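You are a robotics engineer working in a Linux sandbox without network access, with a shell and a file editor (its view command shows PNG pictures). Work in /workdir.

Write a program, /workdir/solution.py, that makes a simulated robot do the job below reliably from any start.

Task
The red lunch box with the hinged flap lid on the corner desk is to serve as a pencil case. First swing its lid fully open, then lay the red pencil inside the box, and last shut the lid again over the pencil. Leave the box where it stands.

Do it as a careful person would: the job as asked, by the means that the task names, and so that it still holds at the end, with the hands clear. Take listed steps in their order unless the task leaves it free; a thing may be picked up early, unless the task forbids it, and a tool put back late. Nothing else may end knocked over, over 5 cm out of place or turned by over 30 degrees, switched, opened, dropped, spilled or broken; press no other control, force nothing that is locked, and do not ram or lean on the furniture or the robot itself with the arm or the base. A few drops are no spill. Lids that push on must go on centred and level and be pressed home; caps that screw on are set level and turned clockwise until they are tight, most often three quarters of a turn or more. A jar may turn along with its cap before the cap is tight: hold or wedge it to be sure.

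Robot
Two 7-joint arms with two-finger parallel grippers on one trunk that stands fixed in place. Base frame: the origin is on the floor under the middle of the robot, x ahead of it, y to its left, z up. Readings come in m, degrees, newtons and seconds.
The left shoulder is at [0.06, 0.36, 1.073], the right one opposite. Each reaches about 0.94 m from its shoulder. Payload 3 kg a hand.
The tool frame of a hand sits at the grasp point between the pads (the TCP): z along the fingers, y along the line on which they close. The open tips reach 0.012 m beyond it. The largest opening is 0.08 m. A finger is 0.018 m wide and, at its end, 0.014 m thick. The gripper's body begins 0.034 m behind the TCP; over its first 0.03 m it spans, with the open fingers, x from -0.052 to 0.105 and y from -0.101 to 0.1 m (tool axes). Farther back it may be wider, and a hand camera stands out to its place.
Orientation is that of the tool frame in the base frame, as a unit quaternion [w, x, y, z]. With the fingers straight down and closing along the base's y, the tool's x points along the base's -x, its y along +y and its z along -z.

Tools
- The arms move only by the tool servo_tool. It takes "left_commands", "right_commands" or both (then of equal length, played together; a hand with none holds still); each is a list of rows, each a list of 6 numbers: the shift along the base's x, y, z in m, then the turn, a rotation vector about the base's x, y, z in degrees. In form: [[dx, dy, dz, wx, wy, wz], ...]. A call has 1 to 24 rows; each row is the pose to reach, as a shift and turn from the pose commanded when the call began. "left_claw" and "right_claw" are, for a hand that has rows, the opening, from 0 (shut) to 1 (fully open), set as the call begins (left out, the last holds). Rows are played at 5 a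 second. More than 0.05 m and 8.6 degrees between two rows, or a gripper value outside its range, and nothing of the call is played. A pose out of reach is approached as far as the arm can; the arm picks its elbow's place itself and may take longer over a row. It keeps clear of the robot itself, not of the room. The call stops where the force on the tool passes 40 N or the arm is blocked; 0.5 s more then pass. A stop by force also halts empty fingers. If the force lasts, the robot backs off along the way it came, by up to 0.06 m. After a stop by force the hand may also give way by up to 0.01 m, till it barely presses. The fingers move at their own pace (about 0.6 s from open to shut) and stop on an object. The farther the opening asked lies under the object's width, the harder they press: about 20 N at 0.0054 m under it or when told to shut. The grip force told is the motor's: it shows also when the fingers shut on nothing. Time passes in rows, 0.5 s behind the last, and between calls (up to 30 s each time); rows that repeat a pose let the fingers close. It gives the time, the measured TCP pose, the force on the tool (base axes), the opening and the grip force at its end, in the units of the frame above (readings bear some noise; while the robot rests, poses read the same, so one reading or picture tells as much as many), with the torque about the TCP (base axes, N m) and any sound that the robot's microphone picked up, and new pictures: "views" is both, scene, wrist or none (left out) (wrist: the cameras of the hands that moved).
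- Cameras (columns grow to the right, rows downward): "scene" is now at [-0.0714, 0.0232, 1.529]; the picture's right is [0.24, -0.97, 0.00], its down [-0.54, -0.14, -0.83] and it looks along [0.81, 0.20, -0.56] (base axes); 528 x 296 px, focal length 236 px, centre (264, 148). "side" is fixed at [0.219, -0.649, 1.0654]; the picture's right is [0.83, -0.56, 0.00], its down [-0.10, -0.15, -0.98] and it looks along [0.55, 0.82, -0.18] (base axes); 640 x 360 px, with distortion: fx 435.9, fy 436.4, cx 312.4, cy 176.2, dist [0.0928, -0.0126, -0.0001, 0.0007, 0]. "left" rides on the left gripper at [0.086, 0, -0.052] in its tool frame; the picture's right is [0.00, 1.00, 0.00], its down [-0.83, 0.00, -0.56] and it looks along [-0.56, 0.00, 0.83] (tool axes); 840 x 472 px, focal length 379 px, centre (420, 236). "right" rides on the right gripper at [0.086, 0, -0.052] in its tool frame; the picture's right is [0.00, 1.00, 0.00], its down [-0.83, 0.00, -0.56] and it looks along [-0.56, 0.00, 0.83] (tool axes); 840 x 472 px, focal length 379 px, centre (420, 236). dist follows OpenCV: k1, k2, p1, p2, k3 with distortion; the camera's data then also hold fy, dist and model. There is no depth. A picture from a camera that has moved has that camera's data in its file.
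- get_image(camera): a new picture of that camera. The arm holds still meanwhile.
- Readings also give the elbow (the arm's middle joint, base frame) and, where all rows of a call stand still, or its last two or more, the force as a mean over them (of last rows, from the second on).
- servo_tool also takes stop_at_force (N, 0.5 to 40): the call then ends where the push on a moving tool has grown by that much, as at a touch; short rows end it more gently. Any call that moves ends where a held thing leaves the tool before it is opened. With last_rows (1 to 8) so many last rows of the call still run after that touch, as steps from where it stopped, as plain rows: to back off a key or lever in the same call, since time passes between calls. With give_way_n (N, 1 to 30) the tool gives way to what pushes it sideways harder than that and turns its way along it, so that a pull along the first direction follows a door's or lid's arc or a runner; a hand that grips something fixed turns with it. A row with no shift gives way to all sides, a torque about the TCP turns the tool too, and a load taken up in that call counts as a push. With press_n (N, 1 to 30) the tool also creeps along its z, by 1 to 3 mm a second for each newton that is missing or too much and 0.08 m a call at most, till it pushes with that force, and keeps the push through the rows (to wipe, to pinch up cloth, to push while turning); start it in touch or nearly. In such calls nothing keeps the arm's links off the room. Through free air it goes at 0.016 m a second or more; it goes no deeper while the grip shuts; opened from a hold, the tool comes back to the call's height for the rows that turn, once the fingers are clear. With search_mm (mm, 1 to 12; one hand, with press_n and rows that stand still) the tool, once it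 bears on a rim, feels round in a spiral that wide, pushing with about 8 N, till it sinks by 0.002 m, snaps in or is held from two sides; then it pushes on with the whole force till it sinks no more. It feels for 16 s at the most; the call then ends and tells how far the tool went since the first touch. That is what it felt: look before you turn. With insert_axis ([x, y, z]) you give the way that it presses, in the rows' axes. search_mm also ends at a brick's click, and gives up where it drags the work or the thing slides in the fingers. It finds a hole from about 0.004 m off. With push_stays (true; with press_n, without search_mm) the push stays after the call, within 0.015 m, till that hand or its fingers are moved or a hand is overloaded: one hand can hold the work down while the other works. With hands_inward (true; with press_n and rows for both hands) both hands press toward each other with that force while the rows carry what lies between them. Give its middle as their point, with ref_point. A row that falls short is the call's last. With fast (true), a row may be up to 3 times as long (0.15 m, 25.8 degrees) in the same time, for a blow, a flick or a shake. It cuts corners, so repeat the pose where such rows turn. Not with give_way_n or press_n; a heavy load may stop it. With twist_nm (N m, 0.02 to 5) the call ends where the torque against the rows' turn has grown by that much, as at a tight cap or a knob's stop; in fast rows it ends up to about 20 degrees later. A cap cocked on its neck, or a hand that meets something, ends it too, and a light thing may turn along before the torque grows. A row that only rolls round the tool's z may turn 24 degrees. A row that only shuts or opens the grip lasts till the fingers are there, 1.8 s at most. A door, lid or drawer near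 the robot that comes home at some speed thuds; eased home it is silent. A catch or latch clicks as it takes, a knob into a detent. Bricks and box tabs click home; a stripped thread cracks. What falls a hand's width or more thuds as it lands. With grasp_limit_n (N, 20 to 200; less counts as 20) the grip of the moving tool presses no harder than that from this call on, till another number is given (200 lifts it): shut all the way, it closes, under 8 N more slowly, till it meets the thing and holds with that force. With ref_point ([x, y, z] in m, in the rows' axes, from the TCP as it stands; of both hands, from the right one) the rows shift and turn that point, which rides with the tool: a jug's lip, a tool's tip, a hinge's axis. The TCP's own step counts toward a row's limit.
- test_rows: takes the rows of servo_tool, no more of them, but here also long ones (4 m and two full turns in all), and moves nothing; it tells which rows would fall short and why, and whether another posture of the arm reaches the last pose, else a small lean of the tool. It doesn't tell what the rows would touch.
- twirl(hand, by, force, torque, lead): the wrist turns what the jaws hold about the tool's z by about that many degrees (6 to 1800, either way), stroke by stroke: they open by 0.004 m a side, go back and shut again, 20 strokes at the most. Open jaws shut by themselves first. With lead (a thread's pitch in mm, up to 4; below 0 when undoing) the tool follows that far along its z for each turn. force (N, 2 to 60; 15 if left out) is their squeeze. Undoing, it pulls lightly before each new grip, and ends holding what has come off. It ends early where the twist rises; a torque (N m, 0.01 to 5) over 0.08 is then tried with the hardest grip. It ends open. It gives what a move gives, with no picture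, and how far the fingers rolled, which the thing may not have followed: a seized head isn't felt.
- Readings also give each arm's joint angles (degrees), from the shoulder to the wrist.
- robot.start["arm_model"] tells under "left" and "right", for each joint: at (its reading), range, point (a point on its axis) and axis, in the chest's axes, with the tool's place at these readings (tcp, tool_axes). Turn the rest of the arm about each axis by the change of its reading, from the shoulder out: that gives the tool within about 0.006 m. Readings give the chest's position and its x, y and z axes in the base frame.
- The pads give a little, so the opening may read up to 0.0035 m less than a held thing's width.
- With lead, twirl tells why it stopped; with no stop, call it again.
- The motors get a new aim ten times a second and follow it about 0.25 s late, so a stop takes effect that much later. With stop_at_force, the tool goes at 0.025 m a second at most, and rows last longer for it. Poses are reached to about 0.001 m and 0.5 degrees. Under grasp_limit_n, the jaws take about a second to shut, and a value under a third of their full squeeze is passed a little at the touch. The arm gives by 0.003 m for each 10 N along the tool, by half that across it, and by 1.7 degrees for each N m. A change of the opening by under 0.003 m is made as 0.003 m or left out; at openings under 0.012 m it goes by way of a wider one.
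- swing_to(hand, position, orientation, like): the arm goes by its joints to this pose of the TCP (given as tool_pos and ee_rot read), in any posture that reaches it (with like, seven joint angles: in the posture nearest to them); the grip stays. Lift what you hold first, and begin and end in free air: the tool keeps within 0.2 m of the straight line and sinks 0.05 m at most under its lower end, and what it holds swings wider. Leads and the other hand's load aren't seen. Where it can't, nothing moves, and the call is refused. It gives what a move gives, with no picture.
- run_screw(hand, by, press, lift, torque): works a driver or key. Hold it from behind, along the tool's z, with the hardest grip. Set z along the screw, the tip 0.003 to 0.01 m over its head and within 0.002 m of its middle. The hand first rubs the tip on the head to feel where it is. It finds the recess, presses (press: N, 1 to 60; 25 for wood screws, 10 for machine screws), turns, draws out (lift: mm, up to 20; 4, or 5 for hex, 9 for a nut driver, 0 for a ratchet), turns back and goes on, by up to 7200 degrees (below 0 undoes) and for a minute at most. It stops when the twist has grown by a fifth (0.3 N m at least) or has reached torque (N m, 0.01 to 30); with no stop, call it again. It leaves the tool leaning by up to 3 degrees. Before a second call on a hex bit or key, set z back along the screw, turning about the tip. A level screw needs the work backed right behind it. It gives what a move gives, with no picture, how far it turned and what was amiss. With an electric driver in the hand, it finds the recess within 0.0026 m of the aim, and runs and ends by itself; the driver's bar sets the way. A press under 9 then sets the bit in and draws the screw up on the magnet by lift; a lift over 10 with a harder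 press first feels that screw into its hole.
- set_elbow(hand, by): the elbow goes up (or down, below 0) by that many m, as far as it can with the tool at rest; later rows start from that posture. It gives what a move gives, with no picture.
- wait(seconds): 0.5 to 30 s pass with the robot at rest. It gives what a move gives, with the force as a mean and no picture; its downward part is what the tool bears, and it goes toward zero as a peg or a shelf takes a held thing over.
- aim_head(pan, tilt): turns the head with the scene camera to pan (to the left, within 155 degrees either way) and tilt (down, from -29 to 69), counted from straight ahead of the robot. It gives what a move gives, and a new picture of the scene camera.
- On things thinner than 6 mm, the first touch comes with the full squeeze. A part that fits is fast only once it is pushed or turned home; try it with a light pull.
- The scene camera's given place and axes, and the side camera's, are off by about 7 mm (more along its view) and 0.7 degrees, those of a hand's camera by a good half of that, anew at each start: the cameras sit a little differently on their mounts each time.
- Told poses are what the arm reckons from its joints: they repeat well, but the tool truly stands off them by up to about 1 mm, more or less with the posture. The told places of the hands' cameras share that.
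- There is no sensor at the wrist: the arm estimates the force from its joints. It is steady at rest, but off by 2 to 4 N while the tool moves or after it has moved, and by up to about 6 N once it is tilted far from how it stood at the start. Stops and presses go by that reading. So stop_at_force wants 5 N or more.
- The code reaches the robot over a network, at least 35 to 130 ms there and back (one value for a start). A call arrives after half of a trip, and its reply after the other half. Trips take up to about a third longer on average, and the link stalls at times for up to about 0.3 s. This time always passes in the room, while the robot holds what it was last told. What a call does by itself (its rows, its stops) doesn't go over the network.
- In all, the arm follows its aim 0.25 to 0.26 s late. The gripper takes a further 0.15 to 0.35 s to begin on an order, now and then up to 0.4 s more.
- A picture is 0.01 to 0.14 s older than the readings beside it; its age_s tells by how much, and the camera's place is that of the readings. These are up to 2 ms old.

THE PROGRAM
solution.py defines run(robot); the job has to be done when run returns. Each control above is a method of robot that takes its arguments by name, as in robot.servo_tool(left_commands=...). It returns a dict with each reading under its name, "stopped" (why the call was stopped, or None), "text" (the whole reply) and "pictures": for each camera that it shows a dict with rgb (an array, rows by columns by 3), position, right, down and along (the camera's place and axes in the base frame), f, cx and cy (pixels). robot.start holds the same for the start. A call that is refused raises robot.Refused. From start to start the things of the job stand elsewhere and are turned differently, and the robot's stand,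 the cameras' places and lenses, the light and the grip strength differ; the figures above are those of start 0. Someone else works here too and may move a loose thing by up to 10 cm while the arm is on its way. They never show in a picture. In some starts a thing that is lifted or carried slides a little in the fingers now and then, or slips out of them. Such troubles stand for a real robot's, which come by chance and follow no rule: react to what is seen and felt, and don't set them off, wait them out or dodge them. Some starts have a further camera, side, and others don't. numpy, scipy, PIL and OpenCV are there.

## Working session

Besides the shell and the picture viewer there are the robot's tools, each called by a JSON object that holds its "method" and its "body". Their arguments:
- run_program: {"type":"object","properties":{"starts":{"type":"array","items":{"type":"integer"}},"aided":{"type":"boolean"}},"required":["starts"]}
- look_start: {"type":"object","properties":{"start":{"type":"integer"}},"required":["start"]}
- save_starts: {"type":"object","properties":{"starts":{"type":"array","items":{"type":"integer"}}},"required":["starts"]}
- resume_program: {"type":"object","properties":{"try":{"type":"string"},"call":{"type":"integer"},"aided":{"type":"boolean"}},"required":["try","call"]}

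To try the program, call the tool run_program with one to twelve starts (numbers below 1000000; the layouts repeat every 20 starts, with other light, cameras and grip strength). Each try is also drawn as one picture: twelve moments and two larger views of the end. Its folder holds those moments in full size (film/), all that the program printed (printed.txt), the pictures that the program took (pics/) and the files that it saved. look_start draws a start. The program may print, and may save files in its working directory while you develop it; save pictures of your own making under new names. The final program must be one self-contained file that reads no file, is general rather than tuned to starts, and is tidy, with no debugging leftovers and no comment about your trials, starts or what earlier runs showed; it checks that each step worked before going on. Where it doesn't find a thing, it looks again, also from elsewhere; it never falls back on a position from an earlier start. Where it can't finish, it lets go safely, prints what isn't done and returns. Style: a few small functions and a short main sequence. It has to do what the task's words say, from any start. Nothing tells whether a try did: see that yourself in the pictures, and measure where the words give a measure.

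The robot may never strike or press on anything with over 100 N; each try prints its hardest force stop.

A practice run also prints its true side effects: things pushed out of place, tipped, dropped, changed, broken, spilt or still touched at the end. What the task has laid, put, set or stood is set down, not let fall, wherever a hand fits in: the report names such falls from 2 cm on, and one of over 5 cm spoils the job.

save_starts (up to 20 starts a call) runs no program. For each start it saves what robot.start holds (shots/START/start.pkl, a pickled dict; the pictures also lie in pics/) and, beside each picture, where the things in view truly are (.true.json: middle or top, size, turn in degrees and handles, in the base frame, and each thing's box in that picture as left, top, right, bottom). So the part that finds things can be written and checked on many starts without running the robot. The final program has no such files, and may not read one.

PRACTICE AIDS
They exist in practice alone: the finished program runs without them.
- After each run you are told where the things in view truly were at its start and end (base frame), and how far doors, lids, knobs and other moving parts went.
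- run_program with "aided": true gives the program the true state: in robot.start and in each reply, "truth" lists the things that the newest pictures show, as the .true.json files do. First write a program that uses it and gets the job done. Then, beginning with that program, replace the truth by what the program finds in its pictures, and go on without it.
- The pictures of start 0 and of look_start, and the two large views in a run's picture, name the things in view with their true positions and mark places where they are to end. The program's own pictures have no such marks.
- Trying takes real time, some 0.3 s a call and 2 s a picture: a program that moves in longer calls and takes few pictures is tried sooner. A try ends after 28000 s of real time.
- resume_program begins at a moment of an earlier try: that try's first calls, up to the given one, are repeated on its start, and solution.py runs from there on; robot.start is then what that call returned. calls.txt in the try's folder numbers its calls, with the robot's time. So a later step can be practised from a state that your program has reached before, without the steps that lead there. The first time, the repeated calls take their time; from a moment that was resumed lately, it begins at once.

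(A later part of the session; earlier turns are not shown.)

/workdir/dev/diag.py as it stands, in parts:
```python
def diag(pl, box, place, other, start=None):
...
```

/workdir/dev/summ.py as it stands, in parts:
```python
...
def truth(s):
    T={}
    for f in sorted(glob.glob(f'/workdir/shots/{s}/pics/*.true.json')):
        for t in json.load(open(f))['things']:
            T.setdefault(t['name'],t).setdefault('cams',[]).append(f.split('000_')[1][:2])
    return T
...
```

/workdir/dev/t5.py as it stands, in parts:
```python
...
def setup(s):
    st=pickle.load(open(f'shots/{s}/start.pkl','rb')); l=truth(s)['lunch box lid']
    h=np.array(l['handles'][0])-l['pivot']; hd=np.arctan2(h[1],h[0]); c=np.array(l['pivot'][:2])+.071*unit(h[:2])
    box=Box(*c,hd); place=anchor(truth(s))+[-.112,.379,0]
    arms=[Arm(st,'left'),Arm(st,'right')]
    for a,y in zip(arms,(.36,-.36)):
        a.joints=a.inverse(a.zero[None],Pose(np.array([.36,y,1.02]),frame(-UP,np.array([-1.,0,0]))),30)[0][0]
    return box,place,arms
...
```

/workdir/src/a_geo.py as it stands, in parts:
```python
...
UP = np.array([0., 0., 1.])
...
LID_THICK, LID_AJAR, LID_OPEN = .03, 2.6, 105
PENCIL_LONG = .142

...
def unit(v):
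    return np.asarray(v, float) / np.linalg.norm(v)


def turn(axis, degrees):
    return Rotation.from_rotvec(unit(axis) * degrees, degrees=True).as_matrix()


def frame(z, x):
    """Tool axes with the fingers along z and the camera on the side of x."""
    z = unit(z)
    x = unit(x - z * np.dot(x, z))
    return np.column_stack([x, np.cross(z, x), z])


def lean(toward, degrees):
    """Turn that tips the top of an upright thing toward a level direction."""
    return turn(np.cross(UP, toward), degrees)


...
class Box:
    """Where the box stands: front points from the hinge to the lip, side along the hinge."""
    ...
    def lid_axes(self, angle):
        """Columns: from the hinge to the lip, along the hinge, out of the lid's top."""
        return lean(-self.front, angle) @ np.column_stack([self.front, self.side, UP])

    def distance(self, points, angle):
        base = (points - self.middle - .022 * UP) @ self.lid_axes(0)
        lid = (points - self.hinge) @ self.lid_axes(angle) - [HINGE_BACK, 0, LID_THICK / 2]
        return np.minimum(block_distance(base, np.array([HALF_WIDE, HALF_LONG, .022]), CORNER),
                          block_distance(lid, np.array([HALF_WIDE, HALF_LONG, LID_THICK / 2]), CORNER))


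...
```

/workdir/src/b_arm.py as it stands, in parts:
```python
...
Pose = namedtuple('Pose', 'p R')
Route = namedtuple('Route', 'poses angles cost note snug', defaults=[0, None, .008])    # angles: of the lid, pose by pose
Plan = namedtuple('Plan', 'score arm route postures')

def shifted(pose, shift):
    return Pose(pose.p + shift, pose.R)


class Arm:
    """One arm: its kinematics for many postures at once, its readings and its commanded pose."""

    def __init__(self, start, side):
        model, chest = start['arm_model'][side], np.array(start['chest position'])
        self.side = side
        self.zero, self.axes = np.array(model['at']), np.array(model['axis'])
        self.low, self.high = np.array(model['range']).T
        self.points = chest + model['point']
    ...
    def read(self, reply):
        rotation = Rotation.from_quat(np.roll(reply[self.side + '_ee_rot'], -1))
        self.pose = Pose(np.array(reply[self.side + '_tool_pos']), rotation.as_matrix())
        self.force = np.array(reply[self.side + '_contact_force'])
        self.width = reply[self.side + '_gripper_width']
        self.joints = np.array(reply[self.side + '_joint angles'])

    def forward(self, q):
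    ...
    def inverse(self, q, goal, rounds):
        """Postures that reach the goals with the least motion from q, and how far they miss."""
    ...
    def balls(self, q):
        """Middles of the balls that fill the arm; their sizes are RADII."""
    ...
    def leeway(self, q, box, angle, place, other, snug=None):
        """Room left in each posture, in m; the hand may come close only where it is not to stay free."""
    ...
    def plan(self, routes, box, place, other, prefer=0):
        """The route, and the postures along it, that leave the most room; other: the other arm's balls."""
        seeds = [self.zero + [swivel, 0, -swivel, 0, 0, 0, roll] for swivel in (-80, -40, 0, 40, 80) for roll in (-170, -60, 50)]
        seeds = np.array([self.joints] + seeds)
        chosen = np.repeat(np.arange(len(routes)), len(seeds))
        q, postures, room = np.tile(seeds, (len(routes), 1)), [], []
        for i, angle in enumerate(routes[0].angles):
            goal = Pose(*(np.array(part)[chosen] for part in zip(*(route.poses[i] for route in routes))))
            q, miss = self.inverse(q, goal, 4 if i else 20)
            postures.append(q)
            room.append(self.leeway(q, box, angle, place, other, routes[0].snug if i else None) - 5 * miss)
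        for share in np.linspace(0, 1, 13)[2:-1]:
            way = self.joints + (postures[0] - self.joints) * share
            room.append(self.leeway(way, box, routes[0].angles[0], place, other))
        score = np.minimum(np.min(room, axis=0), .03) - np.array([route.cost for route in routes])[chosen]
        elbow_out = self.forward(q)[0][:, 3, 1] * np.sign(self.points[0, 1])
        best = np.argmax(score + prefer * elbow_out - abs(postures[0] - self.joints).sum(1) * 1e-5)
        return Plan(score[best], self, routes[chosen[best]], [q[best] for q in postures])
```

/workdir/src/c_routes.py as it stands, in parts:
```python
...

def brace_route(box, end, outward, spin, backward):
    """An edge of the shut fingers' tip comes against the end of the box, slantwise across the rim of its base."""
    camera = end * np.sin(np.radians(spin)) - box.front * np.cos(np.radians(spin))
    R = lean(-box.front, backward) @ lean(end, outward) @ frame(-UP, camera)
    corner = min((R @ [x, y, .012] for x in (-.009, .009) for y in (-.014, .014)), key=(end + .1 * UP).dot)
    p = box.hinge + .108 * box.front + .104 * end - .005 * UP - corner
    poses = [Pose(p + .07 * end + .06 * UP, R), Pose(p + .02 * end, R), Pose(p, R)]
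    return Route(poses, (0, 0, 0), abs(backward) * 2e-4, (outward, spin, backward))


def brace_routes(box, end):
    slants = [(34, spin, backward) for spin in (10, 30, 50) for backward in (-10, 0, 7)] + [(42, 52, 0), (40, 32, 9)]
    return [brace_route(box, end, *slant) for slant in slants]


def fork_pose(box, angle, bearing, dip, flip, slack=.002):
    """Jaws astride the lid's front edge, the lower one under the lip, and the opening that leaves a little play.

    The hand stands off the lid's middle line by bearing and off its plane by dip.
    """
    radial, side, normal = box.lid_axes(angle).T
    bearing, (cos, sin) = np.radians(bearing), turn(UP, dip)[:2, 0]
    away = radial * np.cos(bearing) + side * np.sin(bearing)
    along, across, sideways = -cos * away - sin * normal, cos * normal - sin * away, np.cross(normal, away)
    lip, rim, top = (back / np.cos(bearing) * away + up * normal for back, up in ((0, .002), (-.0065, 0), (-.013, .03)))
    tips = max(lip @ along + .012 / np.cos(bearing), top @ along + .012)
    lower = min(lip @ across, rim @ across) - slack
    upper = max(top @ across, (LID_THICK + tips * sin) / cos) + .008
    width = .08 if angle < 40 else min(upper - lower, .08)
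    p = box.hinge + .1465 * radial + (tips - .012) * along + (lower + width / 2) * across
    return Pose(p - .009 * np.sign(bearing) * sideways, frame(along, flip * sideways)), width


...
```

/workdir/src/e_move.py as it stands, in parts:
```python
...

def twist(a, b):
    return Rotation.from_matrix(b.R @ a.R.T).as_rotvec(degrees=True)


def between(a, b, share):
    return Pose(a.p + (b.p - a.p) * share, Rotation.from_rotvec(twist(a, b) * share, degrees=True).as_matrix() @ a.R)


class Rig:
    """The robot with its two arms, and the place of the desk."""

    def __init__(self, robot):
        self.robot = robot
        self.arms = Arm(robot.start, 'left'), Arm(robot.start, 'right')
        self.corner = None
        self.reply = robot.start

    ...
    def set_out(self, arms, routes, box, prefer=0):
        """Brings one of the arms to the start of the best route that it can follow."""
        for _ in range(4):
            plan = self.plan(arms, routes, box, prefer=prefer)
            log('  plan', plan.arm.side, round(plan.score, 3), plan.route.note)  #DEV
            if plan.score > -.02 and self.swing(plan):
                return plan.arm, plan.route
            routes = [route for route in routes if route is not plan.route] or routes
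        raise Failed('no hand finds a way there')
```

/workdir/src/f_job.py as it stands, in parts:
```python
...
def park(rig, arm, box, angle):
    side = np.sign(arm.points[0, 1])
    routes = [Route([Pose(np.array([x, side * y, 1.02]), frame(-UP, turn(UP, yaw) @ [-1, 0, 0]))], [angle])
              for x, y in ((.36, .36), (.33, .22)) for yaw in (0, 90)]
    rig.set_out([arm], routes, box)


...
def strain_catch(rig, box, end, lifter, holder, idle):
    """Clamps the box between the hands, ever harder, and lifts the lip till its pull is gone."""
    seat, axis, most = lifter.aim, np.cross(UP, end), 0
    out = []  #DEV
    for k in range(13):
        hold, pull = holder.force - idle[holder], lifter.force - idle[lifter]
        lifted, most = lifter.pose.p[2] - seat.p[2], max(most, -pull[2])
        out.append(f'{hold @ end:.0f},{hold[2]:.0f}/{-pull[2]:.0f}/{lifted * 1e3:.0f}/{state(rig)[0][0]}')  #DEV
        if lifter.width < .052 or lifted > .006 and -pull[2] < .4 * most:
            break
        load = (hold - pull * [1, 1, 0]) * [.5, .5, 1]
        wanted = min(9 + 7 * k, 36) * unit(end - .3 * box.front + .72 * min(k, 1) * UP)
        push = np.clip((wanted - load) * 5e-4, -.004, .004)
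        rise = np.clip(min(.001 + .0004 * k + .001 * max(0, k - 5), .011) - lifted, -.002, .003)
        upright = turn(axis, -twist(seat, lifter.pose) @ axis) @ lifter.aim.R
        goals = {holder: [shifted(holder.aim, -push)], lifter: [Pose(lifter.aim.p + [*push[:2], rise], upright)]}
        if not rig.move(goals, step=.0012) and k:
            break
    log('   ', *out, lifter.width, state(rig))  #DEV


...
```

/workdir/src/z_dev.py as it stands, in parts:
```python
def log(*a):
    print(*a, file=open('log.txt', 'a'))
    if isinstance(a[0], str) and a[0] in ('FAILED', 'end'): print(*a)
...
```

```bash
cd /workdir; for s in 11 31 1 17 37 41 18 14 10; do echo "== $s"; grep -v "plan .* None" runs/066_start$s/log.txt | cut -c1-420; done
```

```text
== 11
  opening [(12, 'r', (2, 11, 1)), (8, 'r', (8, 11, 1)), (0, 'r', (8, 11, -1))]
  plan right 0.016 (2, 11, 1)
  plan left 0.019 (40, 32, 9)
   !! stopped in row 4 (left hand): the force on the tool passed its limit at 40 N (the readings are from after the stop); the commanded pose is now the measured one []
    2,-1/-0/-0/-0.0 10,1/2/0/0.0 13,7/5/0/0.1 19,11/9/2/0.1 23,15/10/3/0.1 0.0597 ((0.1, [0.672, -0.054, 0.775]), (4.0, 2))
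after ((-0.0, [0.658, -0.071, 0.775]), (6.0, 0)) [-11. -22.  -0.]
  opening [(12, 'r', (2, 11, 1)), (8, 'r', (8, 11, 1)), (0, 'r', (8, 11, -1))]
  plan right 0.016 (2, 11, 1)
  plan left 0.019 (40, 32, 9)
    1,-2/-0/1/0.0 10,1/0/0/0.0 12,7/2/1/0.1 17,11/5/1/0.1 24,16/6/2/0.1 27,19/7/3/0.1 26,21/8/3/0.1 28,19/14/5/0.1 30,20/13/6/0.1 28,21/14/6/0.2 27,19/-0/16/5.6 0.0619 ((5.6, [0.66, -0.076, 0.777]), (4.0, 2))
after ((2.6, [0.657, -0.076, 0.775]), (4.0, 0)) [-15. -27.  -3.]
end 1 ((2.6, [0.657, -0.076, 0.775]), (4.0, 0))
== 31
  opening [(12, 'r', (2, 11, 1)), (8, 'r', (8, 11, 1)), (2, 'r', (8, 11, -1))]
  plan right 0.016 (2, 11, 1)
  plan left 0.02 (40, 32, 9)
   !! stopped in row 2 (left hand): the force on the tool passed its limit at 40 N (the readings are from after the stop); the commanded pose is now the measured one []
    -1,-0/0/2/-0.0 7,2/1/1/-0.0 14,6/2/1/0.0 19,10/4/0/0.1 25,15/9/1/0.1 28,16/4/9/4.4 0.0577 ((4.1, [0.672, -0.054, 0.775]), (3.0, 0))
after ((2.6, [0.666, -0.053, 0.775]), None) [-5. -4. -2.]
end 0 ((2.6, [0.666, -0.053, 0.775]), None)
== 1
  opening [(11, 'r', (2, 11, 1)), (8, 'r', (8, 11, 1)), (0, 'r', (8, 11, -1))]
  plan right 0.016 (2, 11, 1)
  plan left 0.01 (40, 32, 9)
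    -0,-0/0/1/-0.0 8,2/4/1/-0.0 13,6/4/1/0.0 18,11/4/-1/0.1 25,14/9/0/0.1 26,11/4/10/5.2 0.0576 ((5.2, [0.873, -0.035, 0.775]), (-7.0, 0))
after ((2.6, [0.87, -0.032, 0.775]), None) [-3.  0. -1.]
end 0 ((2.6, [0.87, -0.032, 0.775]), None)
== 17
  opening [(6, 'l', (8, 11, 1)), (3, 'l', (8, 11, -1)), (1, 'l', (2, 11, 1))]
  plan left 0.008 (8, 11, 1)
  plan right 0.009 (40, 32, 9)
    2,1/1/1/-0.0 7,2/3/2/-0.0 12,7/5/1/0.0 16,11/6/1/0.0 25,14/14/1/0.1 23,18/14/1/0.1 28,17/10/8/3.7 17,17/4/8/3.4 0.0574 ((3.4, [0.844, -0.091, 0.777]), (-178.0, 1))
after ((2.6, [0.842, -0.093, 0.775]), None) [ 2. -2.  0.]
end 0 ((2.6, [0.842, -0.093, 0.775]), None)
== 37
  opening [(6, 'l', (8, 11, 1)), (3, 'l', (8, 11, -1)), (2, 'l', (2, 11, 1))]
  plan left 0.009 (8, 11, 1)
  plan right 0.008 (40, 32, 9)
    1,-1/-0/1/-0.0 9,2/3/2/-0.0 12,6/4/1/0.0 21,8/5/-1/0.2 22,13/10/-0/1.0 28,17/12/1/1.5 28,18/13/2/1.8 27,20/20/3/2.1 30,20/24/5/2.6 26,20/24/6/2.7 30,22/24/8/2.8 27,22/26/9/2.8 28,21/27/11/2.8 0.0598 ((2.8, [0.84, -0.088, 0.776]), (-178.0, 2))
after ((2.6, [0.835, -0.09, 0.775]), None) [-4.  1.  0.]
end 0 ((2.6, [0.835, -0.09, 0.775]), None)
== 41
  opening [(9, 'r', (2, 11, 1)), (8, 'r', (8, 11, 1)), (-4, 'r', (8, 11, -1))]
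  plan right 0.016 (2, 11, 1)
  plan left 0.008 (40, 32, 9)
    3,1/-0/0/-0.0 11,2/3/1/0.0 15,5/6/0/0.0 20,11/12/0/0.1 27,17/16/0/0.1 30,17/16/2/0.1 29,18/19/3/0.1 30,21/21/3/0.2 25,15/4/16/7.1 0.0597 ((7.1, [0.876, -0.035, 0.775]), (-8.0, 0))
after ((2.6, [0.872, -0.032, 0.775]), None) [-1.  0. -1.]
end 0 ((2.6, [0.872, -0.032, 0.775]), None)
== 18
  opening [(7, 'r', (8, 11, 1)), (5, 'r', (8, 11, -1)), (1, 'r', (2, 11, 1))]
  plan right 0.01 (8, 11, 1)
  plan left 0.008 (42, 52, 0)
   !! stopped in row 2 (left hand): the force on the tool passed its limit at 40 N (the readings are from after the stop); the commanded pose is now the measured one []
    5,-1/-0/1/-0.0 9,1/2/1/-0.0 15,6/2/-0/0.0 21,12/5/-1/0.1 26,15/10/1/0.9 30,16/13/2/1.3 26,19/18/3/1.9 0.0582 ((2.9, [0.723, -0.285, 0.776]), (154.0, 1))
after ((2.6, [0.719, -0.282, 0.775]), None) [-4. -5.  1.]
end 0 ((2.6, [0.719, -0.282, 0.775]), None)
== 14
  opening [(2, 'l', (8, 11, 1)), (0, 'l', (2, 11, 1)), (-1, 'l', (8, 11, -1))]
  plan left 0.015 (8, 11, 1)
  plan right 0.005 (40, 32, 9)
    3,-2/0/1/-0.0 10,1/1/1/0.0 13,7/1/1/0.1 19,9/2/1/1.1 22,14/4/2/1.4 29,18/11/4/1.9 27,20/10/4/2.0 27,19/9/4/2.0 24,15/10/7/2.9 11,3/3/8/3.8 0.0585 ((3.8, [0.68, -0.103, 0.775]), (152.0, 0))
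after ((2.6, [0.685, -0.1, 0.775]), None) [4. 9. 1.]
end 0 ((2.6, [0.685, -0.1, 0.775]), None)
== 10
  opening [(2, 'r', (2, 11, 1)), (-1, 'r', (2, 11, -1))]
  plan right 0.012 (2, 11, 1)
  plan left 0.002 (42, 52, 0)
    3,2/-0/0/-0.0 10,3/2/1/0.0 13,6/3/0/0.1 21,11/8/0/0.1 22,15/2/8/3.5 0.0592 ((3.5, [0.713, -0.254, 0.775]), (136.0, 0))
after ((2.6, [0.71, -0.251, 0.775]), None) [-3. -2.  1.]
end 0 ((2.6, [0.71, -0.251, 0.775]), None)
```

```bash
cd /workdir; python3 - <<'E'
s=open('src/c_routes.py').read()
i=s.index('def fork_pose')
s=s[:i]+'''def fork_pose(box, angle, bearing, dip, aside, flip):
    """Jaws astride the lid's front edge, the lower one under it, and the opening that leaves a little play.

    The hand is turned off the lid's middle line by bearing, off its plane by dip, and shifted along the edge by aside.
    """
    radial, side, normal = box.lid_axes(angle).T
    bearing, (cos, sin) = np.radians(bearing), turn(UP, dip)[:2, 0]
    away = radial * np.cos(bearing) + side * np.sin(bearing)
    along, across, sideways = -cos * away - sin * normal, cos * normal - sin * away, np.cross(normal, away)
    lip, rim, top = (back / np.cos(bearing) * away + up * normal for back, up in ((0, .002), (-.0065, 0), (-.013, .03)))
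    tips = max(lip @ along + .012 / np.cos(bearing), top @ along + .012, rim @ along + min(angle * .001, .018))
    lower = min(lip @ across, rim @ across) - .002
    upper = max(top @ across, (LID_THICK + tips * sin) / cos) + .008
    width = .08 if angle < 40 else min(upper - lower, .08)
    p = box.hinge + .1465 * radial + aside * side + (tips - .012) * along + (lower + width / 2) * across
    return Pose(p - .009 * np.sign(bearing) * sideways, frame(along, flip * sideways)), width


def fork_route(box, low, high, flip):
    """Carries the lid between the open jaws; low and high are the bearing and dip when it is ajar and when open."""
    poses, widths = [], []
    for angle, share in zip(SWING, np.linspace(0, 1, len(SWING))):
        bearing, dip = np.array(low) * (1 - share) + np.array(high) * share
        pose, width = fork_pose(box, angle, bearing, dip, low[0] * 3e-4 * (1 - share) + high[0] * .002 * share, flip)
        poses.append(pose)
        widths.append(width)
    cost = (abs(low[0]) + abs(high[0]) + max(abs(high[1]) - 15, 0)) * 1.5e-4
    return lid_route(box, poses, widths, -poses[-1].R[:, 2], cost, (low, high, flip))


def pinch_route(box, pitch, flip):
    """Carries the lid by the two ends of its lip, the hand turning with it."""
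    R = lean(UP[::-1], pitch) @ frame(-UP, flip * UP[::-1])
    corner = np.array([.141, 0, -.004 + .006 * np.sin(np.radians(pitch))])
    p = corner - R @ [-.009 * flip, 0, .012]
    poses = [Pose(box.hinge + axes @ p, axes @ R) for axes in map(box.lid_axes, SWING)]
    return lid_route(box, poses, [0] * len(SWING), UP, abs(pitch - 5) * 1e-4, (pitch, flip))


def lid_route(box, poses, widths, away, cost, note):
    """A swing of the lid with a way in and a way out; the widths are those of the jaws on the way to each pose."""
    before = [shifted(poses[0], .03 * box.front + .06 * UP), shifted(poses[0], .02 * box.front)]
    after = [shifted(poses[-1], .02 * away), shifted(poses[-1], .06 * away)]
    return Route(before + poses + after, np.pad(SWING, 2, 'edge'), cost, note, widths=widths)


def lid_routes(box):
    lows = [(bearing, 50) for bearing in (-45, -25, 0, 25, 45)]
    highs = [(bearing, dip) for bearing in (-35, 0, 35) for dip in (-40, -15, 10, 35, 50)]
    forks = [fork_route(box, *shape) for shape in product(lows, highs, (1, -1))]
    return forks + [pinch_route(box, *shape) for shape in product((0, 5, 15, 30, 45), (1, -1))]
'''
s=s.replace('''    """An edge of the shut fingers' tip comes against the end of the box, slantwise across the rim of its base."""''','''    """A corner of the shut fingers' tip comes against the end of the box, just under the rim of its base."""''')
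open('src/c_routes.py','w').write(s)
s=open('src/b_arm.py').read()
s=s.replace("Route = namedtuple('Route', 'poses angles cost note snug', defaults=[0, None, .008])","Route = namedtuple('Route', 'poses angles cost note snug widths', defaults=[0, None, .008, None])")
open('src/b_arm.py','w').write(s)
s=open('src/a_geo.py').read()
s=s.replace("PENCIL_LONG = .142","SWING = np.linspace(LID_AJAR, LID_OPEN, 10)\nPENCIL_LONG = .142")
open('src/a_geo.py','w').write(s)
s=open('src/f_job.py').read()
s=s.replace("for k in range(13):","for k, size in enumerate((9, 16, 23, 28, 31, 33, 34, 35, 35, 36, 36, 36, 36)):").replace("min(9 + 7 * k, 36) * unit","size * unit")
open('src/f_job.py','w').write(s)
E
bash dev/build.sh; cat dev/t.py dev/diag.py | head -50
cat > dev/t7.py <<'E'
exec(open('dev/t5.py').read().split('def one')[0])
def one(s):
    box,place,arms=setup(s); res=[]; t=time.time(); R=lid_routes(box)
    for routes in (R[:-10],R[-10:]):
      best=[]
      for A,B in (arms,arms[::-1]):
        ob=B.balls(B.joints[None])[0]
        f=A.plan(routes,box,place,ob); best.append((f.score,A.side[0],f,ob))
      _,a,f,ob=max(best,key=lambda b:b[0])
      res.append(f'{a} {f.score*1e3:.0f} {f.route.note} '+(diag(f,box,place,ob).split(') ')[0][:34] if -.2<f.score<.008 else ''))
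    return f'{s} {np.degrees(box.pose[2]):.0f} '+' | '.join(res)
from multiprocessing import Pool
for r in Pool(2).map(one,range(20)): print(r)
E
time python3 dev/t7.py
```

```text
import sys,pickle,time; sys.path.insert(0,'dev')
from summ import truth,anchor
for f in ('a_geo','b_arm','c_routes'): exec(open(f'src/{f}.py').read())
exec(open('dev/diag.py').read())
np.set_printoptions(suppress=True,precision=0,linewidth=200)
for s in map(int,sys.argv[1:]):
    st=pickle.load(open(f'shots/{s}/start.pkl','rb')); l=truth(s)['lunch box lid']
    h=np.array(l['handles'][0])-l['pivot']; hd=np.arctan2(h[1],h[0]); c=np.array(l['pivot'][:2])+.071*unit(h[:2])
    box=Box(*c,hd); place=anchor(truth(s))+[-.112,.379,0]
    arms=[Arm(st,'left'),Arm(st,'right')]
    for a,y in zip(arms,(.33,-.33)):
        a.joints=a.inverse(a.zero[None],Pose(np.array([.38,y,1.05]),frame(-UP,np.array([-1.,0,0]))),30)[0][0]
    t0=time.time(); out=[]
    for (A,B),sg,k in product((arms,arms[::-1]),(1,-1),(1,-1)):
        end=box.side*sg
        hk=A.plan([hook_route(box,end,p,k,f) for p in (-8,0,8,15,22) for f in (1,.5,0)],box,place,B.balls(B.joints[None])[0])
        msg=f'{A.side[0]} end {np.degrees(np.arctan2(end[1],end[0])):4.0f} {hk.score*1000:3.0f} {hk.route.note} '
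        if hk.score>-.05:
            br=B.plan(brace_routes(box,end),box,place,A.balls(hk.postures[2][None])[0])
            msg+=f' brace {br.score*1000:3.0f} {br.route.note} '+diag(br,box,place,A.balls(hk.postures[2][None])[0])
            if br.score>-.05:
                fk=B.plan(fork_routes(box,end,HANDOVER,105),box,place,A.balls(hk.postures[-1][None])[0],br.postures[0],True)
                msg+=f' fork {fk.score*1000:3.0f} '+diag(fk,box,place,A.balls(hk.postures[-1][None])[0],br.postures[0])
                out.append((min(hk.score,br.score),msg))
    print('start',s,'dir',round(np.degrees(hd)),np.round(c*100), max(out)[1] if out else None)
def diag(pl, box, place, other, start=None):
    A=pl.arm; q=(A.joints if start is None else start)[None]; worst=[]
    way=[A.joints+(pl.postures[0]-A.joints)*t for t in np.linspace(0,1,13)[2:-1]]; n=len(way)
    ang=[pl.route.angles[0]]*n+list(pl.route.angles)
    for i,(q,a) in enumerate(zip(way+list(pl.postures),ang)):
        q=q[None]; miss=A.inverse(q,pl.route.poses[i-n],1)[1] if i>=n else np.zeros(1); free=i<=n
        balls=A.balls(q); body=slice(None if free else -3); p=(balls-place)[0]
        T=dict(miss=-5*miss+(miss<1e-3),reach=2*(WRIST_REACH-np.linalg.norm(balls[:,7]-balls[:,0],axis=1)),joint=np.minimum(q-A.low,A.high-q)[0]/500,
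          pillar=(rod_distance(balls[:,6:],A.points[0]-.4*UP,A.points[0])-RADII[6:]-.12)[0],
          fold=(np.linalg.norm(balls[:,10:,None]-balls[:,None,2:6],axis=3)-RADII[10:,None]-RADII[2:6])[0]+.02,
          apart=(np.linalg.norm(balls[:,body,None]-other,axis=3)-RADII[body,None]-RADII)[0],
          desk=(p[:,2]-RADII)[body], room=(room_distance(balls,place)-RADII)[0,body]+1e-6, near=(box.distance(balls,a)-RADII)[0,body]+(-.005 if free else pl.route.snug))
        for k,v in T.items():
            j=np.unravel_index(np.argmin(v),v.shape); worst.append((round(float(v.min())*1000),k,i-n,tuple(map(int,j)),balls[0,j[0]]-place if k=='room' else None))
    out={}
    for w in sorted(worst,key=lambda w:w[0]): out.setdefault(w[1],w)
    return ' '.join(f'{w[1]}{w[0]}@{w[2]}{w[3]}'+('' if w[4] is None else str(np.round(w[4]*100))) for w in list(out.values())[:2])
0 -87 r 23 ((0, 50), (0, -15), -1)  | r -228 (45, -1) 
1 -96 r 13 ((-25, 50), (-35, -15), -1)  | l -665 (0, -1) 
2 -106 r 18 ((0, 50), (0, -40), -1)  | l -285 (0, 1) 
3 31 l -229 ((45, 50), (0, -15), 1)  | l -232 (0, 1) 
4 -167 r 14 ((0, 50), (0, -40), -1)  | r -1185 (45, 1) 
5 90 l 23 ((0, 50), (0, -15), 1)  | r 16 (0, -1) 
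6 165 r 23 ((0, 50), (0, -15), 1)  | r -476 (45, 1) 
7 84 r 20 ((25, 50), (0, -15), -1)  | r 24 (5, -1) 
8 147 r 18 ((0, 50), (35, -15), 1)  | r -949 (45, 1) 
9 136 r 23 ((0, 50), (0, -15), 1)  | r -305 (45, 1) 
10 45 r -189 ((45, 50), (-35, -15), 1) miss-211@0(0, | r -2 (0, -1) reach-1@0(0,
11 -84 r 23 ((0, 50), (0, -15), -1)  | r 2 (45, -1) reach6@13(0,
12 -115 r 22 ((0, 50), (0, -15), -1)  | r 14 (45, 1) 
13 -100 r 18 ((0, 50), (0, -40), -1)  | l -543 (0, 1) 
14 60 l 23 ((0, 50), (0, -15), 1)  | r -11 (0, -1) miss-10@0(0,
15 19 r -283 ((45, 50), (0, -15), 1)  | l -266 (0, -1) 
16 115 r 20 ((25, 50), (0, -15), -1)  | r -47 (30, -1) miss-70@1(0,
17 91 l 8 ((25, 50), (35, -40), 1) near20@11(14, | r -375 (0, 1) 
18 63 r 14 ((45, 50), (0, -15), -1)  | r 24 (5, -1) 
19 178 r 18 ((0, 50), (0, -40), 1)  | r -901 (45, 1) 
real	1m24.076s
user	2m19.757s
sys	0m11.744s
```

```bash
cd /workdir; cat > dev/t8.py <<'E'
exec(open('dev/t5.py').read().split('def one')[0])
def one(s):
    box,place,arms=setup(s); res=[f'{s} {np.round(box.pose[:2]*100)} {np.degrees(box.pose[2]):.0f}']
    for A,B in (arms,arms[::-1]):
      for k in (1,-1):
        ob=B.balls(B.joints[None])[0]
        f=A.plan([pinch_route(box,p,k) for p in (0,5,15)],box,place,ob)
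        res.append(f'  {A.side[0]} {f.score*1e3:.0f} {f.route.note} '+diag(f,box,place,ob)+f' {f.postures[2]} {f.postures[-3]}')
    return '\n'.join(res)
for s in (3,10,15): print(one(s))
print(setup(3)[2][0].low,setup(3)[2][0].high)
E
python3 dev/t8.py
```

```text
3 [77. -5.] 31
  l -232 (0, 1) miss-297@0(0,) reach0@4(0,) [  27.   69.   -2.   51.   -0.   53. -123.] [ 87.  83. -59.  71. -50.  66. -51.]
  l -290 (0, -1) miss-311@0(0,) reach0@4(0,) [25. 73.  1. 41. -4. 63. 58.] [ 88.  85. -61.  72. -48.  65. 119.]
  r -903 (5, 1) miss-1013@0(0,) joint0@0(6,) [-153.  -92.  146.    8.   34.   82.  119.] [-128.  -35.  149.  131.  164.   83.   18.]
  r -854 (5, -1) miss-840@10(0,) near-5@11(10,) [ 25.  92. -12.   7.  13.  81.  -7.] [-44.  99.  64. 125. -43. -33. -70.]
10 [ 76. -20.] 45
  l -625 (15, 1) miss-643@11(0,) room-27@-7(19,)[ 14. -20.  45.] [  30.   92.    1.    6.   10.   80. -105.] [ 62.  96. -56.   6. -17.  94. -80.]
  l -630 (15, -1) miss-645@11(0,) apart-10@13(9, 18) [30. 92. 10.  6.  0. 80. 75.] [ 62.  96. -54.   6. -19.  94. 100.]
  r -172 (5, 1) miss-87@0(0,) desk-2@11(7,) [   6.   76.   26.   40.  -29.   70. -201.] [ -65.   99.   61.  105. -106.  -33. -182.]
  r -2 (0, -1) reach-1@0(0,) near16@13(21,) [ 28.  69. -22.  54.  25.  59. -39.] [ -42.   42.   34.  124.  116.   77. -174.]
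15 [ 71. -14.] 19
  l -280 (0, 1) miss-344@0(0,) room-27@-7(19,)[ 14. -21.  43.] [  36.   69.   -4.   50.    2.   55. -128.] [100.  86. -65.  78. -47.  58. -49.]
  l -266 (0, -1) miss-330@0(0,) room-3@-5(19,)[ 12. -26.  39.] [35. 69. -2. 50.  0. 53. 53.] [102.  92. -71.  79. -38.  54. 119.]
  r -662 (5, 1) miss-632@11(0,) joint0@8(4,) [  -3.   69.   38.   60.  -40.   65. -165.] [ -17.   25.   31.  151. -164.   90.  -12.]
  r -597 (5, -1) miss-567@11(0,) joint0@8(4,) [ 39.  69. -36.  60.  38.  64. -15.] [  50.   25.  -29.  150.  164.   91. -169.]
[-164.  -99. -164.    6. -164.  -33. -209.] [164.  99. 164. 174. 164. 179. 119.]
```

```bash
cd /workdir; cat > dev/t8.py <<'E'
exec(open('dev/t5.py').read().split('def one')[0])
def one(s,d=0):
    box,place,arms=setup(s); box=Box(box.pose[0]-d,box.pose[1],box.pose[2]); res=[f'{s} {np.round(box.pose[:2]*100)} {np.degrees(box.pose[2]):.0f}']
    rng=np.random.default_rng(0)
    for A,B in (arms,arms[::-1]):
      for k in (1,-1):
        ob=B.balls(B.joints[None])[0]
        r=pinch_route(box,0,k); P=r.poses[2:-2]
        for name,order in (('fw',range(10)),('bw',range(9,-1,-1))):
          q=rng.uniform(A.low,A.high,(300,7)); room=[];Q=[]
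          for n,i in enumerate(order):
            q,miss=A.inverse(q,P[i],6 if n else 50); Q.append(q); room.append(A.leeway(q,box,SWING[i],place,ob,.008)-5*miss)
          room=np.minimum.accumulate(np.array(room)); sc=np.minimum(room,.005).clip(-.05).sum(0)+room[-1].clip(-.05); b=np.argmax(sc)
          res.append(f'  {A.side[0]} {k} {name} {room[:,b]*1e3} {Q[0][b]} {Q[-1][b]}')
    return '\n'.join(res)
print(one(3,.035)); print(one(15))
E
python3 dev/t8.py
```

```text
3 [73. -5.] 31
  l 1 fw [-4488. -4488. -4488. -4488. -4488. -4488. -4488. -4488. -4488. -4488.] [164. -99. -24. 157.  99. 176. 119.] [164. -99. -76. 113. 112. 148. 119.]
  l 1 bw [  23.   23.   23.   23.   23.   23.   23.   23.    6. -110.] [  28.   70.   41.   80. -139.  119.  -53.] [   5.   93.   80.   38.  -86.   80. -107.]
  l -1 fw [-1512. -1512. -1512. -1512. -1512. -1512. -1512. -1512. -1512. -1512.] [  19.   83.   28.   27.  -31.   71. -209.] [  56.   61.    1.   77. -103.   99. -209.]
  l -1 bw [   2.    2.    2.    2.    2.    2.    2.    2.    1. -110.] [  17.   82.   58.   81. -163.  126.  116.] [   5.   99.  106.   39. -113.   88.   73.]
  r 1 fw [  -24.   -24.   -24.   -24.   -24.   -24.  -471.  -978. -1425. -1763.] [  25.   79.    1.   32.   -1.   66. -185.] [ -27.   65.   38.  143.  -32.  -33. -209.]
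  r 1 bw [   23.    19.   -44.  -240. -1067. -1811. -2043. -2043. -2725. -3019.] [ 136.  -58. -124.  132.  142.   73.  -32.] [ 164.  -95. -129.    6.  118.  -33.  -11.]
  r -1 fw [  -23.   -23.   -23.   -23.   -23.   -23.  -469.  -970. -1422. -1532.] [25. 79.  0. 32. -0. 66. -5.] [-39.  79.  47. 139. -41. -33. -52.]
  r -1 bw [    5.     5.   -47.  -206. -1086. -1811. -2042. -2042. -2725. -3018.] [ 143.  -51. -129.  133.  146.   77. -206.] [ 164.  -95. -128.    6.  118.  -33. -191.]
15 [ 71. -14.] 19
  l 1 fw [-2679. -2679. -2679. -2679. -2679. -2679. -2679. -2679. -2679. -2679.] [-159.  -71.  164.   14.  126.  -33.   35.] [-102.  -89.  140.   52.   85.  -33.  119.]
  l 1 bw [   7.    7.    7.    7.    7.    7.    7.   -3. -151. -298.] [-76. -95. 105.  80. -32.  52. -55.] [-141.  -76.  164.   37.   11.   64. -129.]
  l -1 fw [-1609. -1609. -1609. -1609. -1609. -1609. -1609. -1609. -1609. -1609.] [  27.   85.   28.   23.  -30.   72. -209.] [  64.   61.   -5.   76. -104.   92. -209.]
  l -1 bw [   2.    2.    2.    2.    2.    2.    2.   -8. -220. -529.] [  23.   80.   55.   81. -162.  119.  118.] [  31.   94.  126.    6. -130.   82.   55.]
  r 1 fw [  23.   23.   23.   23.   23.   23. -134. -471. -724. -724.] [ -16.   78.   61.   66.  -67.   67. -156.] [ -12.   28.   27.  151. -164.   98.  -11.]
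  r 1 bw [  23.    9. -169. -403. -563. -563. -563. -563. -563. -870.] [-55.  57.  57. 144. 145.  82. -39.] [ -1.  95.  69.  22. 110. -33.   7.]
  r -1 fw [   17.    17.    17.    17.    17.    17.  -109.  -484.  -868. -1096.] [-122.  -90.  101.   66.   87.   78.  -27.] [ -90.  -51.  120.  154.  164.   85. -146.]
  r -1 bw [  23.    6. -196. -434. -613. -967. -967. -967. -967. -967.] [ -90.  -57.  123.  144. -147.   84. -141.] [-143.  -97.  106.   19. -106.  -33. -184.]
```

```bash
cd /workdir; python3 - <<'E'
s=open('src/c_routes.py').read()
s=s.replace("return lid_route(box, poses, widths, -poses[-1].R[:, 2], cost, (low, high, flip))","return lid_route(poses, widths, .02 * box.front, -poses[-1].R[:, 2], cost, (low, high, flip))")
s=s.replace("return lid_route(box, poses, [0] * len(SWING), UP, abs(pitch - 5) * 1e-4, (pitch, flip))","return lid_route(poses, [.05] * len(SWING), .008 * box.front, UP, .01 + abs(pitch - 5) * 1e-4, (pitch, flip))")
i=s.index('def lid_route(');j=s.index('def lid_routes')
s=s[:i]+'''def lid_route(poses, widths, ahead, away, cost, note):
    """A swing of the lid with the way in from ahead of the lip and the way out when it is open."""
    before = [shifted(poses[0], ahead + .07 * UP), shifted(poses[0], ahead)]
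    after = [shifted(poses[-1], .02 * away), shifted(poses[-1], .06 * away)]
    return Route(before + poses + after, np.pad(SWING, 2, 'edge'), cost, note, widths=widths)


def backward(route):
    return route._replace(poses=route.poses[::-1], angles=route.angles[::-1], widths=route.widths[::-1])


'''+s[j:]
s=s.replace("outward, spin, backward)","outward, spin, rearward)").replace("-box.front, backward)","-box.front, rearward)").replace("abs(backward)","abs(rearward)").replace("(34, spin, backward) for spin in (10, 30, 50) for backward in","(34, spin, rearward) for spin in (10, 30, 50) for rearward in")
s+='''

def tip_down(point, R):
    """The pose in which the lowest edge of the fingers' tips lies at a point."""
    return Pose(point - R @ [.009 * np.clip(-20 * R[2, 0], -1, 1), 0, .012], R)


def press_routes(box, depth):
    """The shut fingers come down on the lid behind its lip."""
    spot = box.hinge + .118 * box.front + LID_THICK * UP
    routes = []
    for yaw, slant in product((90, 180, 270), (0, 15, 30)):
        R = lean(-unit(spot * [1, 1, 0]), slant) @ frame(-UP, turn(UP, yaw) @ unit(spot * [1, 1, 0]))
        poses = [tip_down(spot + height * UP, R) for height in (.07, .014, -depth)]
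        routes.append(Route(poses, (LID_AJAR, LID_AJAR, 0), slant * 4e-4, (yaw, slant)))
    return routes


def pencil_pose(middle, way, tilt, roll=0):
    """The grip on a pencil that points along way; the hand leans along it by tilt and grips toward that end."""
    R = turn(way, roll) @ lean(way, tilt) @ frame(-UP, way)
    return tip_down(middle + 8e-4 * tilt * way - .0025 * UP, R)


def carry_route(box, pencil, goal, tilt, roll, cost):
    """Takes the pencil from where it lies to a goal, over the open lid only where that is in the way."""
    first, last = pencil_pose(*pencil, tilt), pencil_pose(*goal, tilt, roll)
    line = np.linspace(first.p, last.p, 9) * [1, 1, 0] + .87 * UP
    height = .85 if box.distance(line, LID_OPEN).min() > .085 else .96
    over = [Pose(np.r_[pose.p[:2], height], pose.R) for pose in (first, last)]
    poses = [shifted(first, .09 * UP), first] + [between(*over, share) for share in np.linspace(0, 1, 5)]
    poses += [shifted(last, .05 * UP), last]
    cost += abs(tilt) * 3e-4 + abs(roll) * 3e-4 + np.linalg.norm(twist(first, last)) * 2e-5
    return Route(poses, [LID_OPEN] * len(poses), cost, (tilt, roll, height, np.round(goal[1], 1)))


def carry_routes(box, pencil, goals, rolls):
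    """goals: the pencil's middle and direction there, and what speaks against that place."""
    return [carry_route(box, Pencil(pencil.middle, flip * pencil.way), Pencil(middle, sign * way), tilt, roll, cost)
            for (middle, way, cost), flip, sign, tilt, roll in product(goals, (1, -1), (1, -1), (-32, -16, 0, 16), rolls)]


def places_in_box(box):
    floor = box.middle + .011 * UP
    return [(floor + ahead * box.front + aside * box.side, turn(UP, skew) @ box.side, abs(skew) * 1e-4 + abs(aside) * .2)
            for ahead, aside, skew in ((.032, 0, 0), (.032, .012, 0), (.032, -.012, 0), (.012, 0, 30), (.012, 0, -30))]
'''
open('src/c_routes.py','w').write(s)
# move twist/between to b_arm
m=open('src/e_move.py').read()
i=m.index('def twist');j=m.index('class Rig')
blk=m[i:j]; open('src/e_move.py','w').write(m[:i]+m[j:])
b=open('src/b_arm.py').read()
b=b.replace("class Arm:",blk+"class Arm:").replace("Plan = namedtuple","Pencil = namedtuple('Pencil', 'middle way')\nPlan = namedtuple")
open('src/b_arm.py','w').write(b)
E
cat > dev/t9.py <<'E'
exec(open('dev/t5.py').read().split('def one')[0])
def pen(s):
    p=truth(s)['pencil']; return Pencil(np.array(p['centre']),turn(UP,p['yaw'])@[1,0,0])
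def one(s):
    box,place,arms=setup(s); res=[]; t=time.time(); R=carry_routes(box,pen(s),places_in_box(box),(-12,0,12))
    for A,B in (arms,arms[::-1]):
        ob=B.balls(B.joints[None])[0]
        f=A.plan(R,box,place,ob)
        res.append(f'{A.side[0]} {f.score*1e3:.0f} {f.route.note[:3]} '+(diag(f,box,place,ob).split(') ')[0][:24] if -.2<f.score<.005 else ''))
    return f'{s} {np.degrees(box.pose[2]):.0f} {box.pose[:2]*100} {pen(s).middle[:2]*100} {place[:2]*100} '+' | '.join(res)+f' {time.time()-t:.0f}s'
if __name__=='__main__':
  from multiprocessing import Pool
  for r in Pool(2).map(one,range(20)): print(r)
E
time python3 dev/t9.py
```

```text
0 -87 [ 75. -15.] [69.  5.] [55. 49.] l -10 (-32, 0, 0.96) reach3@8(0, | r -7 (16, 0, 0.96) near-2@-1(28, 9s
1 -96 [ 87. -10.] [75. 13.] [64. 49.] l -161 (-32, -12, 0.96) miss-320@8(0, | r -19 (16, 0, 0.96) near-13@-1(28, 8s
2 -106 [ 75. -11.] [74. 10.] [60. 49.] l -26 (-16, 0, 0.96) near-20@1(25, | r -26 (16, 0, 0.96) near-20@1(25, 8s
3 31 [77. -5.] [79. 26.] [64. 59.] l 10 (-16, 0, 0.85)  | r -338 (-32, 0, 0.85)  9s
4 -167 [ 79. -19.] [76.  8.] [60. 44.] l -77 (-32, 0, 0.85) miss-86@8(0, | r -7 (-32, 0, 0.85) near3@8(20, 8s
5 90 [66.  5.] [60. 33.] [55. 64.] l 17 (0, 0, 0.85)  | r -282 (0, 0, 0.85)  9s
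6 165 [ 64. -11.] [60. 18.] [50. 49.] l 13 (-16, 0, 0.85)  | r 18 (0, 0, 0.85)  9s
7 84 [71. -9.] [77. 17.] [60. 54.] l 0 (0, 0, 0.85) room3@1(10,)[ 25. -35.   | r -249 (-32, 0, 0.85)  9s
8 147 [ 81. -14.] [78.  7.] [64. 49.] l -61 (-32, -12, 0.85) miss-91@8(0, | r 9 (16, 0, 0.85)  9s
9 136 [70. -4.] [68. 22.] [55. 59.] l 18 (0, 0, 0.85)  | r -7 (16, 0, 0.85) reach1@1(0, 10s
10 45 [ 76. -20.] [76. 10.] [60. 49.] l -11 (-32, 0, 0.85) near3@8(20, | r 8 (-16, 0, 0.85)  9s
11 -84 [ 68. -12.] [76. 13.] [55. 49.] l -12 (16, 0, 0.96) room-5@-4(18,)[ 14. -25. | r -265 (0, 0, 0.96)  10s
12 -115 [ 55. -21.] [62.  1.] [45. 44.] l -26 (0, 0, 0.96) room-25@-6(24,)[ 13. -21 | r 10 (-16, 0, 0.96)  9s
13 -100 [ 77. -16.] [77.  8.] [60. 44.] l -32 (-32, 0, 0.96) room-21@2(23,)[ 16. -25. | r -159 (-16, 0, 0.96) miss-213@1(0, 9s
14 60 [72. -5.] [71. 28.] [60. 59.] l 14 (0, 0, 0.85)  | r -469 (16, 0, 0.85)  8s
15 19 [ 71. -14.] [65. 19.] [55. 49.] l -5 (16, 0, 0.85) near6@8(8, | r 9 (-16, 0, 0.85)  10s
16 115 [72.  4.] [71. 29.] [60. 64.] l 17 (0, 0, 0.85)  | r -472 (16, 0, 0.85)  9s
17 91 [84. -2.] [68. 29.] [60. 59.] l 7 (-16, -12, 0.85)  | r -81 (-32, 0, 0.85) miss-49@1(0, 8s
18 63 [ 75. -21.] [75. 13.] [60. 44.] l -8 (-32, 0, 0.85) room3@-4(18,)[ 11. -23.  | r -6 (16, 0, 0.85) near1@8(8, 8s
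19 178 [ 70. -11.] [55. 12.] [50. 54.] l 18 (0, 0, 0.85)  | r 18 (0, 0, 0.85)  9s
real	1m35.547s
user	2m38.612s
sys	0m16.449s
```

```bash
cd /workdir; python3 - <<'E'
s=open('src/c_routes.py').read()
i=s.index('def pencil_pose');j=s.index('def places_in_box')
s=s[:i]+'''def pencil_pose(middle, way, tilt, roll=0):
    """The grip on a pencil that points along way; the hand leans along it by tilt."""
    return tip_down(middle - .0025 * UP, turn(way, roll) @ lean(way, tilt) @ frame(-UP, way))


def carry_route(box, pencil, goal, tilt, askew, roll, cost):
    """Takes the pencil to a goal, over the open lid only where that is in the way. Jaws set askew turn it as they shut."""
    off_middle = 8e-4 * tilt * (not askew)
    first = pencil_pose(pencil.middle + off_middle * pencil.way, turn(UP, askew) @ pencil.way, tilt)
    last = pencil_pose(goal.middle + off_middle * goal.way, goal.way, tilt, roll)
    above = shifted(first, -.08 * first.R[:, 2])
    line = np.linspace(above.p, last.p, 9) * [1, 1, 0] + .85 * UP
    height = .82 if box.distance(line, LID_OPEN).min() > .095 else .96
    over = [Pose(np.r_[pose.p[:2], height], pose.R) for pose in (above, last)]
    poses = [above, first, above] + [between(*over, share) for share in np.linspace(0, 1, 5)] + [last]
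    cost += (abs(tilt) + abs(roll)) * 2e-4 + abs(askew) * 2e-4 + np.linalg.norm(twist(first, last)) * 2e-5
    return Route(poses, [LID_OPEN] * len(poses), cost, (tilt, askew, roll, height, np.round(goal[1], 1)))


def carry_routes(box, pencil, goals, rolls):
    """goals: the pencil's middle and direction there, and what speaks against that place."""
    grips = [(tilt, 0) for tilt in (-32, -16, 0, 16)] + list(product((-14, 0, 14), (-50, 50)))
    return [carry_route(box, Pencil(pencil.middle, flip * pencil.way), Pencil(middle, sign * way), *grip, roll, cost)
            for (middle, way, cost), flip, sign, grip, roll in product(goals, (1, -1), (1, -1), grips, rolls)]


'''+s[j:]
open('src/c_routes.py','w').write(s)
b=open('src/b_arm.py').read()
i=b.index("        chosen = np.repeat")
b=b[:i]+'''        chosen = np.repeat(np.arange(len(routes)), len(seeds))
        postures, room = np.tile(seeds, (len(routes), 1))[:, None], np.full(len(chosen), .03)
        for i, angle in enumerate(routes[0].angles):
            goal = Pose(*(np.array(part)[chosen] for part in zip(*(route.poses[i] for route in routes))))
            q, miss = self.inverse(postures[:, -1], goal, 4 if i else 20)
            room = np.minimum(room, self.leeway(q, box, angle, place, other, routes[0].snug if i else None) - 5 * miss)
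            hopeful = room >= min(-.03, room.max())
            chosen, postures, room = chosen[hopeful], np.hstack([postures, q[:, None]])[hopeful], room[hopeful]
        for share in np.linspace(0, 1, 13)[2:-1]:
            way = self.joints + (postures[:, 1] - self.joints) * share
            room = np.minimum(room, self.leeway(way, box, routes[0].angles[0], place, other))
        score = room - np.array([route.cost for route in routes])[chosen]
        elbow_out = self.forward(postures[:, -1])[0][:, 3, 1] * np.sign(self.points[0, 1])
        best = np.argmax(score + prefer * elbow_out - abs(postures[:, 1] - self.joints).sum(1) * 1e-5)
        return Plan(room[best], score[best], self, routes[chosen[best]], postures[best, 1:])
'''
b=b.replace("'score arm route postures'","'room score arm route postures'")
open('src/b_arm.py','w').write(b)
m=open('src/e_move.py').read()
m=m.replace("plan.score > -.02 and","plan.room > -.01 and").replace("log('  plan', plan.arm.side, round(plan.score, 3)","log('  plan', plan.arm.side, round(plan.room, 3)")
open('src/e_move.py','w').write(m)
f=open('src/f_job.py').read()
f=f.replace("((.36, .36), (.33, .22))","((.36, .3), (.33, .2))")
open('src/f_job.py','w').write(f)
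E
sed -i 's/zip(arms,(.36,-.36))/zip(arms,(.3,-.3))/' dev/t5.py; sed -i 's/f.score\*1e3:.0f} {f.route.note\[:3\]/f.room*1e3:.0f} {f.route.note[:4]/; s/-.2<f.score<.005/-.1<f.room<.008/; s/{box.pose\[:2\]\*100} {pen(s).middle\[:2\]\*100} {place\[:2\]\*100} //' dev/t9.py; time python3 dev/t9.py
```

```text
0 -87 l -3 (-32, 0, 0, 0.96) near3@8(20, | r 12 (-16, 0, 0, 0.96)  7s
1 -96 l -140 (-32, 0, -12, 0.96)  | r 2 (-32, 0, 0, 0.96) near3@8(20, 6s
2 -106 l -8 (14, 50, 12, 0.96) room-3@-3(24,)[ 13. -26. | r -71 (-14, 50, 0, 0.96) miss-82@1(0, 5s
3 31 l 15 (16, 0, 0, 0.96)  | r -310 (-32, 0, 0, 0.96)  6s
4 -167 l -109 (16, 0, -12, 0.96)  | r 14 (-14, -50, 0, 0.96)  6s
5 90 l 18 (-16, 0, 0, 0.96)  | r -190 (14, -50, 0, 0.96)  10s
6 165 l 14 (0, 0, 0, 0.96)  | r 18 (0, 0, 0, 0.96)  11s
7 84 l 18 (-14, -50, 0, 0.96)  | r -237 (14, -50, -12, 0.96)  8s
8 147 l -87 (-32, 0, -12, 0.96) miss-55@8(0, | r 16 (16, 0, 0, 0.96)  5s
9 136 l 18 (0, 0, 0, 0.96)  | r 2 (-32, 0, 0, 0.96) near3@8(20, 9s
10 45 l -1 (-32, 0, 0, 0.96) near3@8(20, | r 18 (-16, 0, 0, 0.96)  6s
11 -84 l 5 (14, 50, 0, 0.96) near5@1(8, | r -192 (14, 50, 0, 0.96)  5s
12 -115 l -10 (0, 0, 0, 0.96) room-10@-6(19,)[ 13. -23 | r 18 (-16, 0, 0, 0.96)  11s
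13 -100 l -29 (-32, 0, 0, 0.96) room-29@3(23,)[ 14. -21. | r -1848 (-14, 50, -12, 0.96)  5s
14 60 l 17 (0, -50, 0, 0.96)  | r -423 (14, -50, 0, 0.96)  8s
15 19 l 5 (-16, 0, 0, 0.96) room5@0(9,)[  9. -29.  3 | r 15 (16, 0, -12, 0.96)  7s
16 115 l 18 (0, 0, 0, 0.96)  | r -378 (14, 50, 0, 0.96)  8s
17 91 l 14 (16, 0, 12, 0.96)  | r -1735 (-32, 0, 0, 0.96)  6s
18 63 l 1 (-32, 0, 0, 0.96) near3@8(20, | r -1 (16, 0, 0, 0.96) reach2@1(0, 6s
19 178 l 17 (0, 0, 0, 0.96)  | r 18 (0, 0, 0, 0.96)  15s
real	1m25.949s
user	2m14.272s
sys	0m15.397s
```

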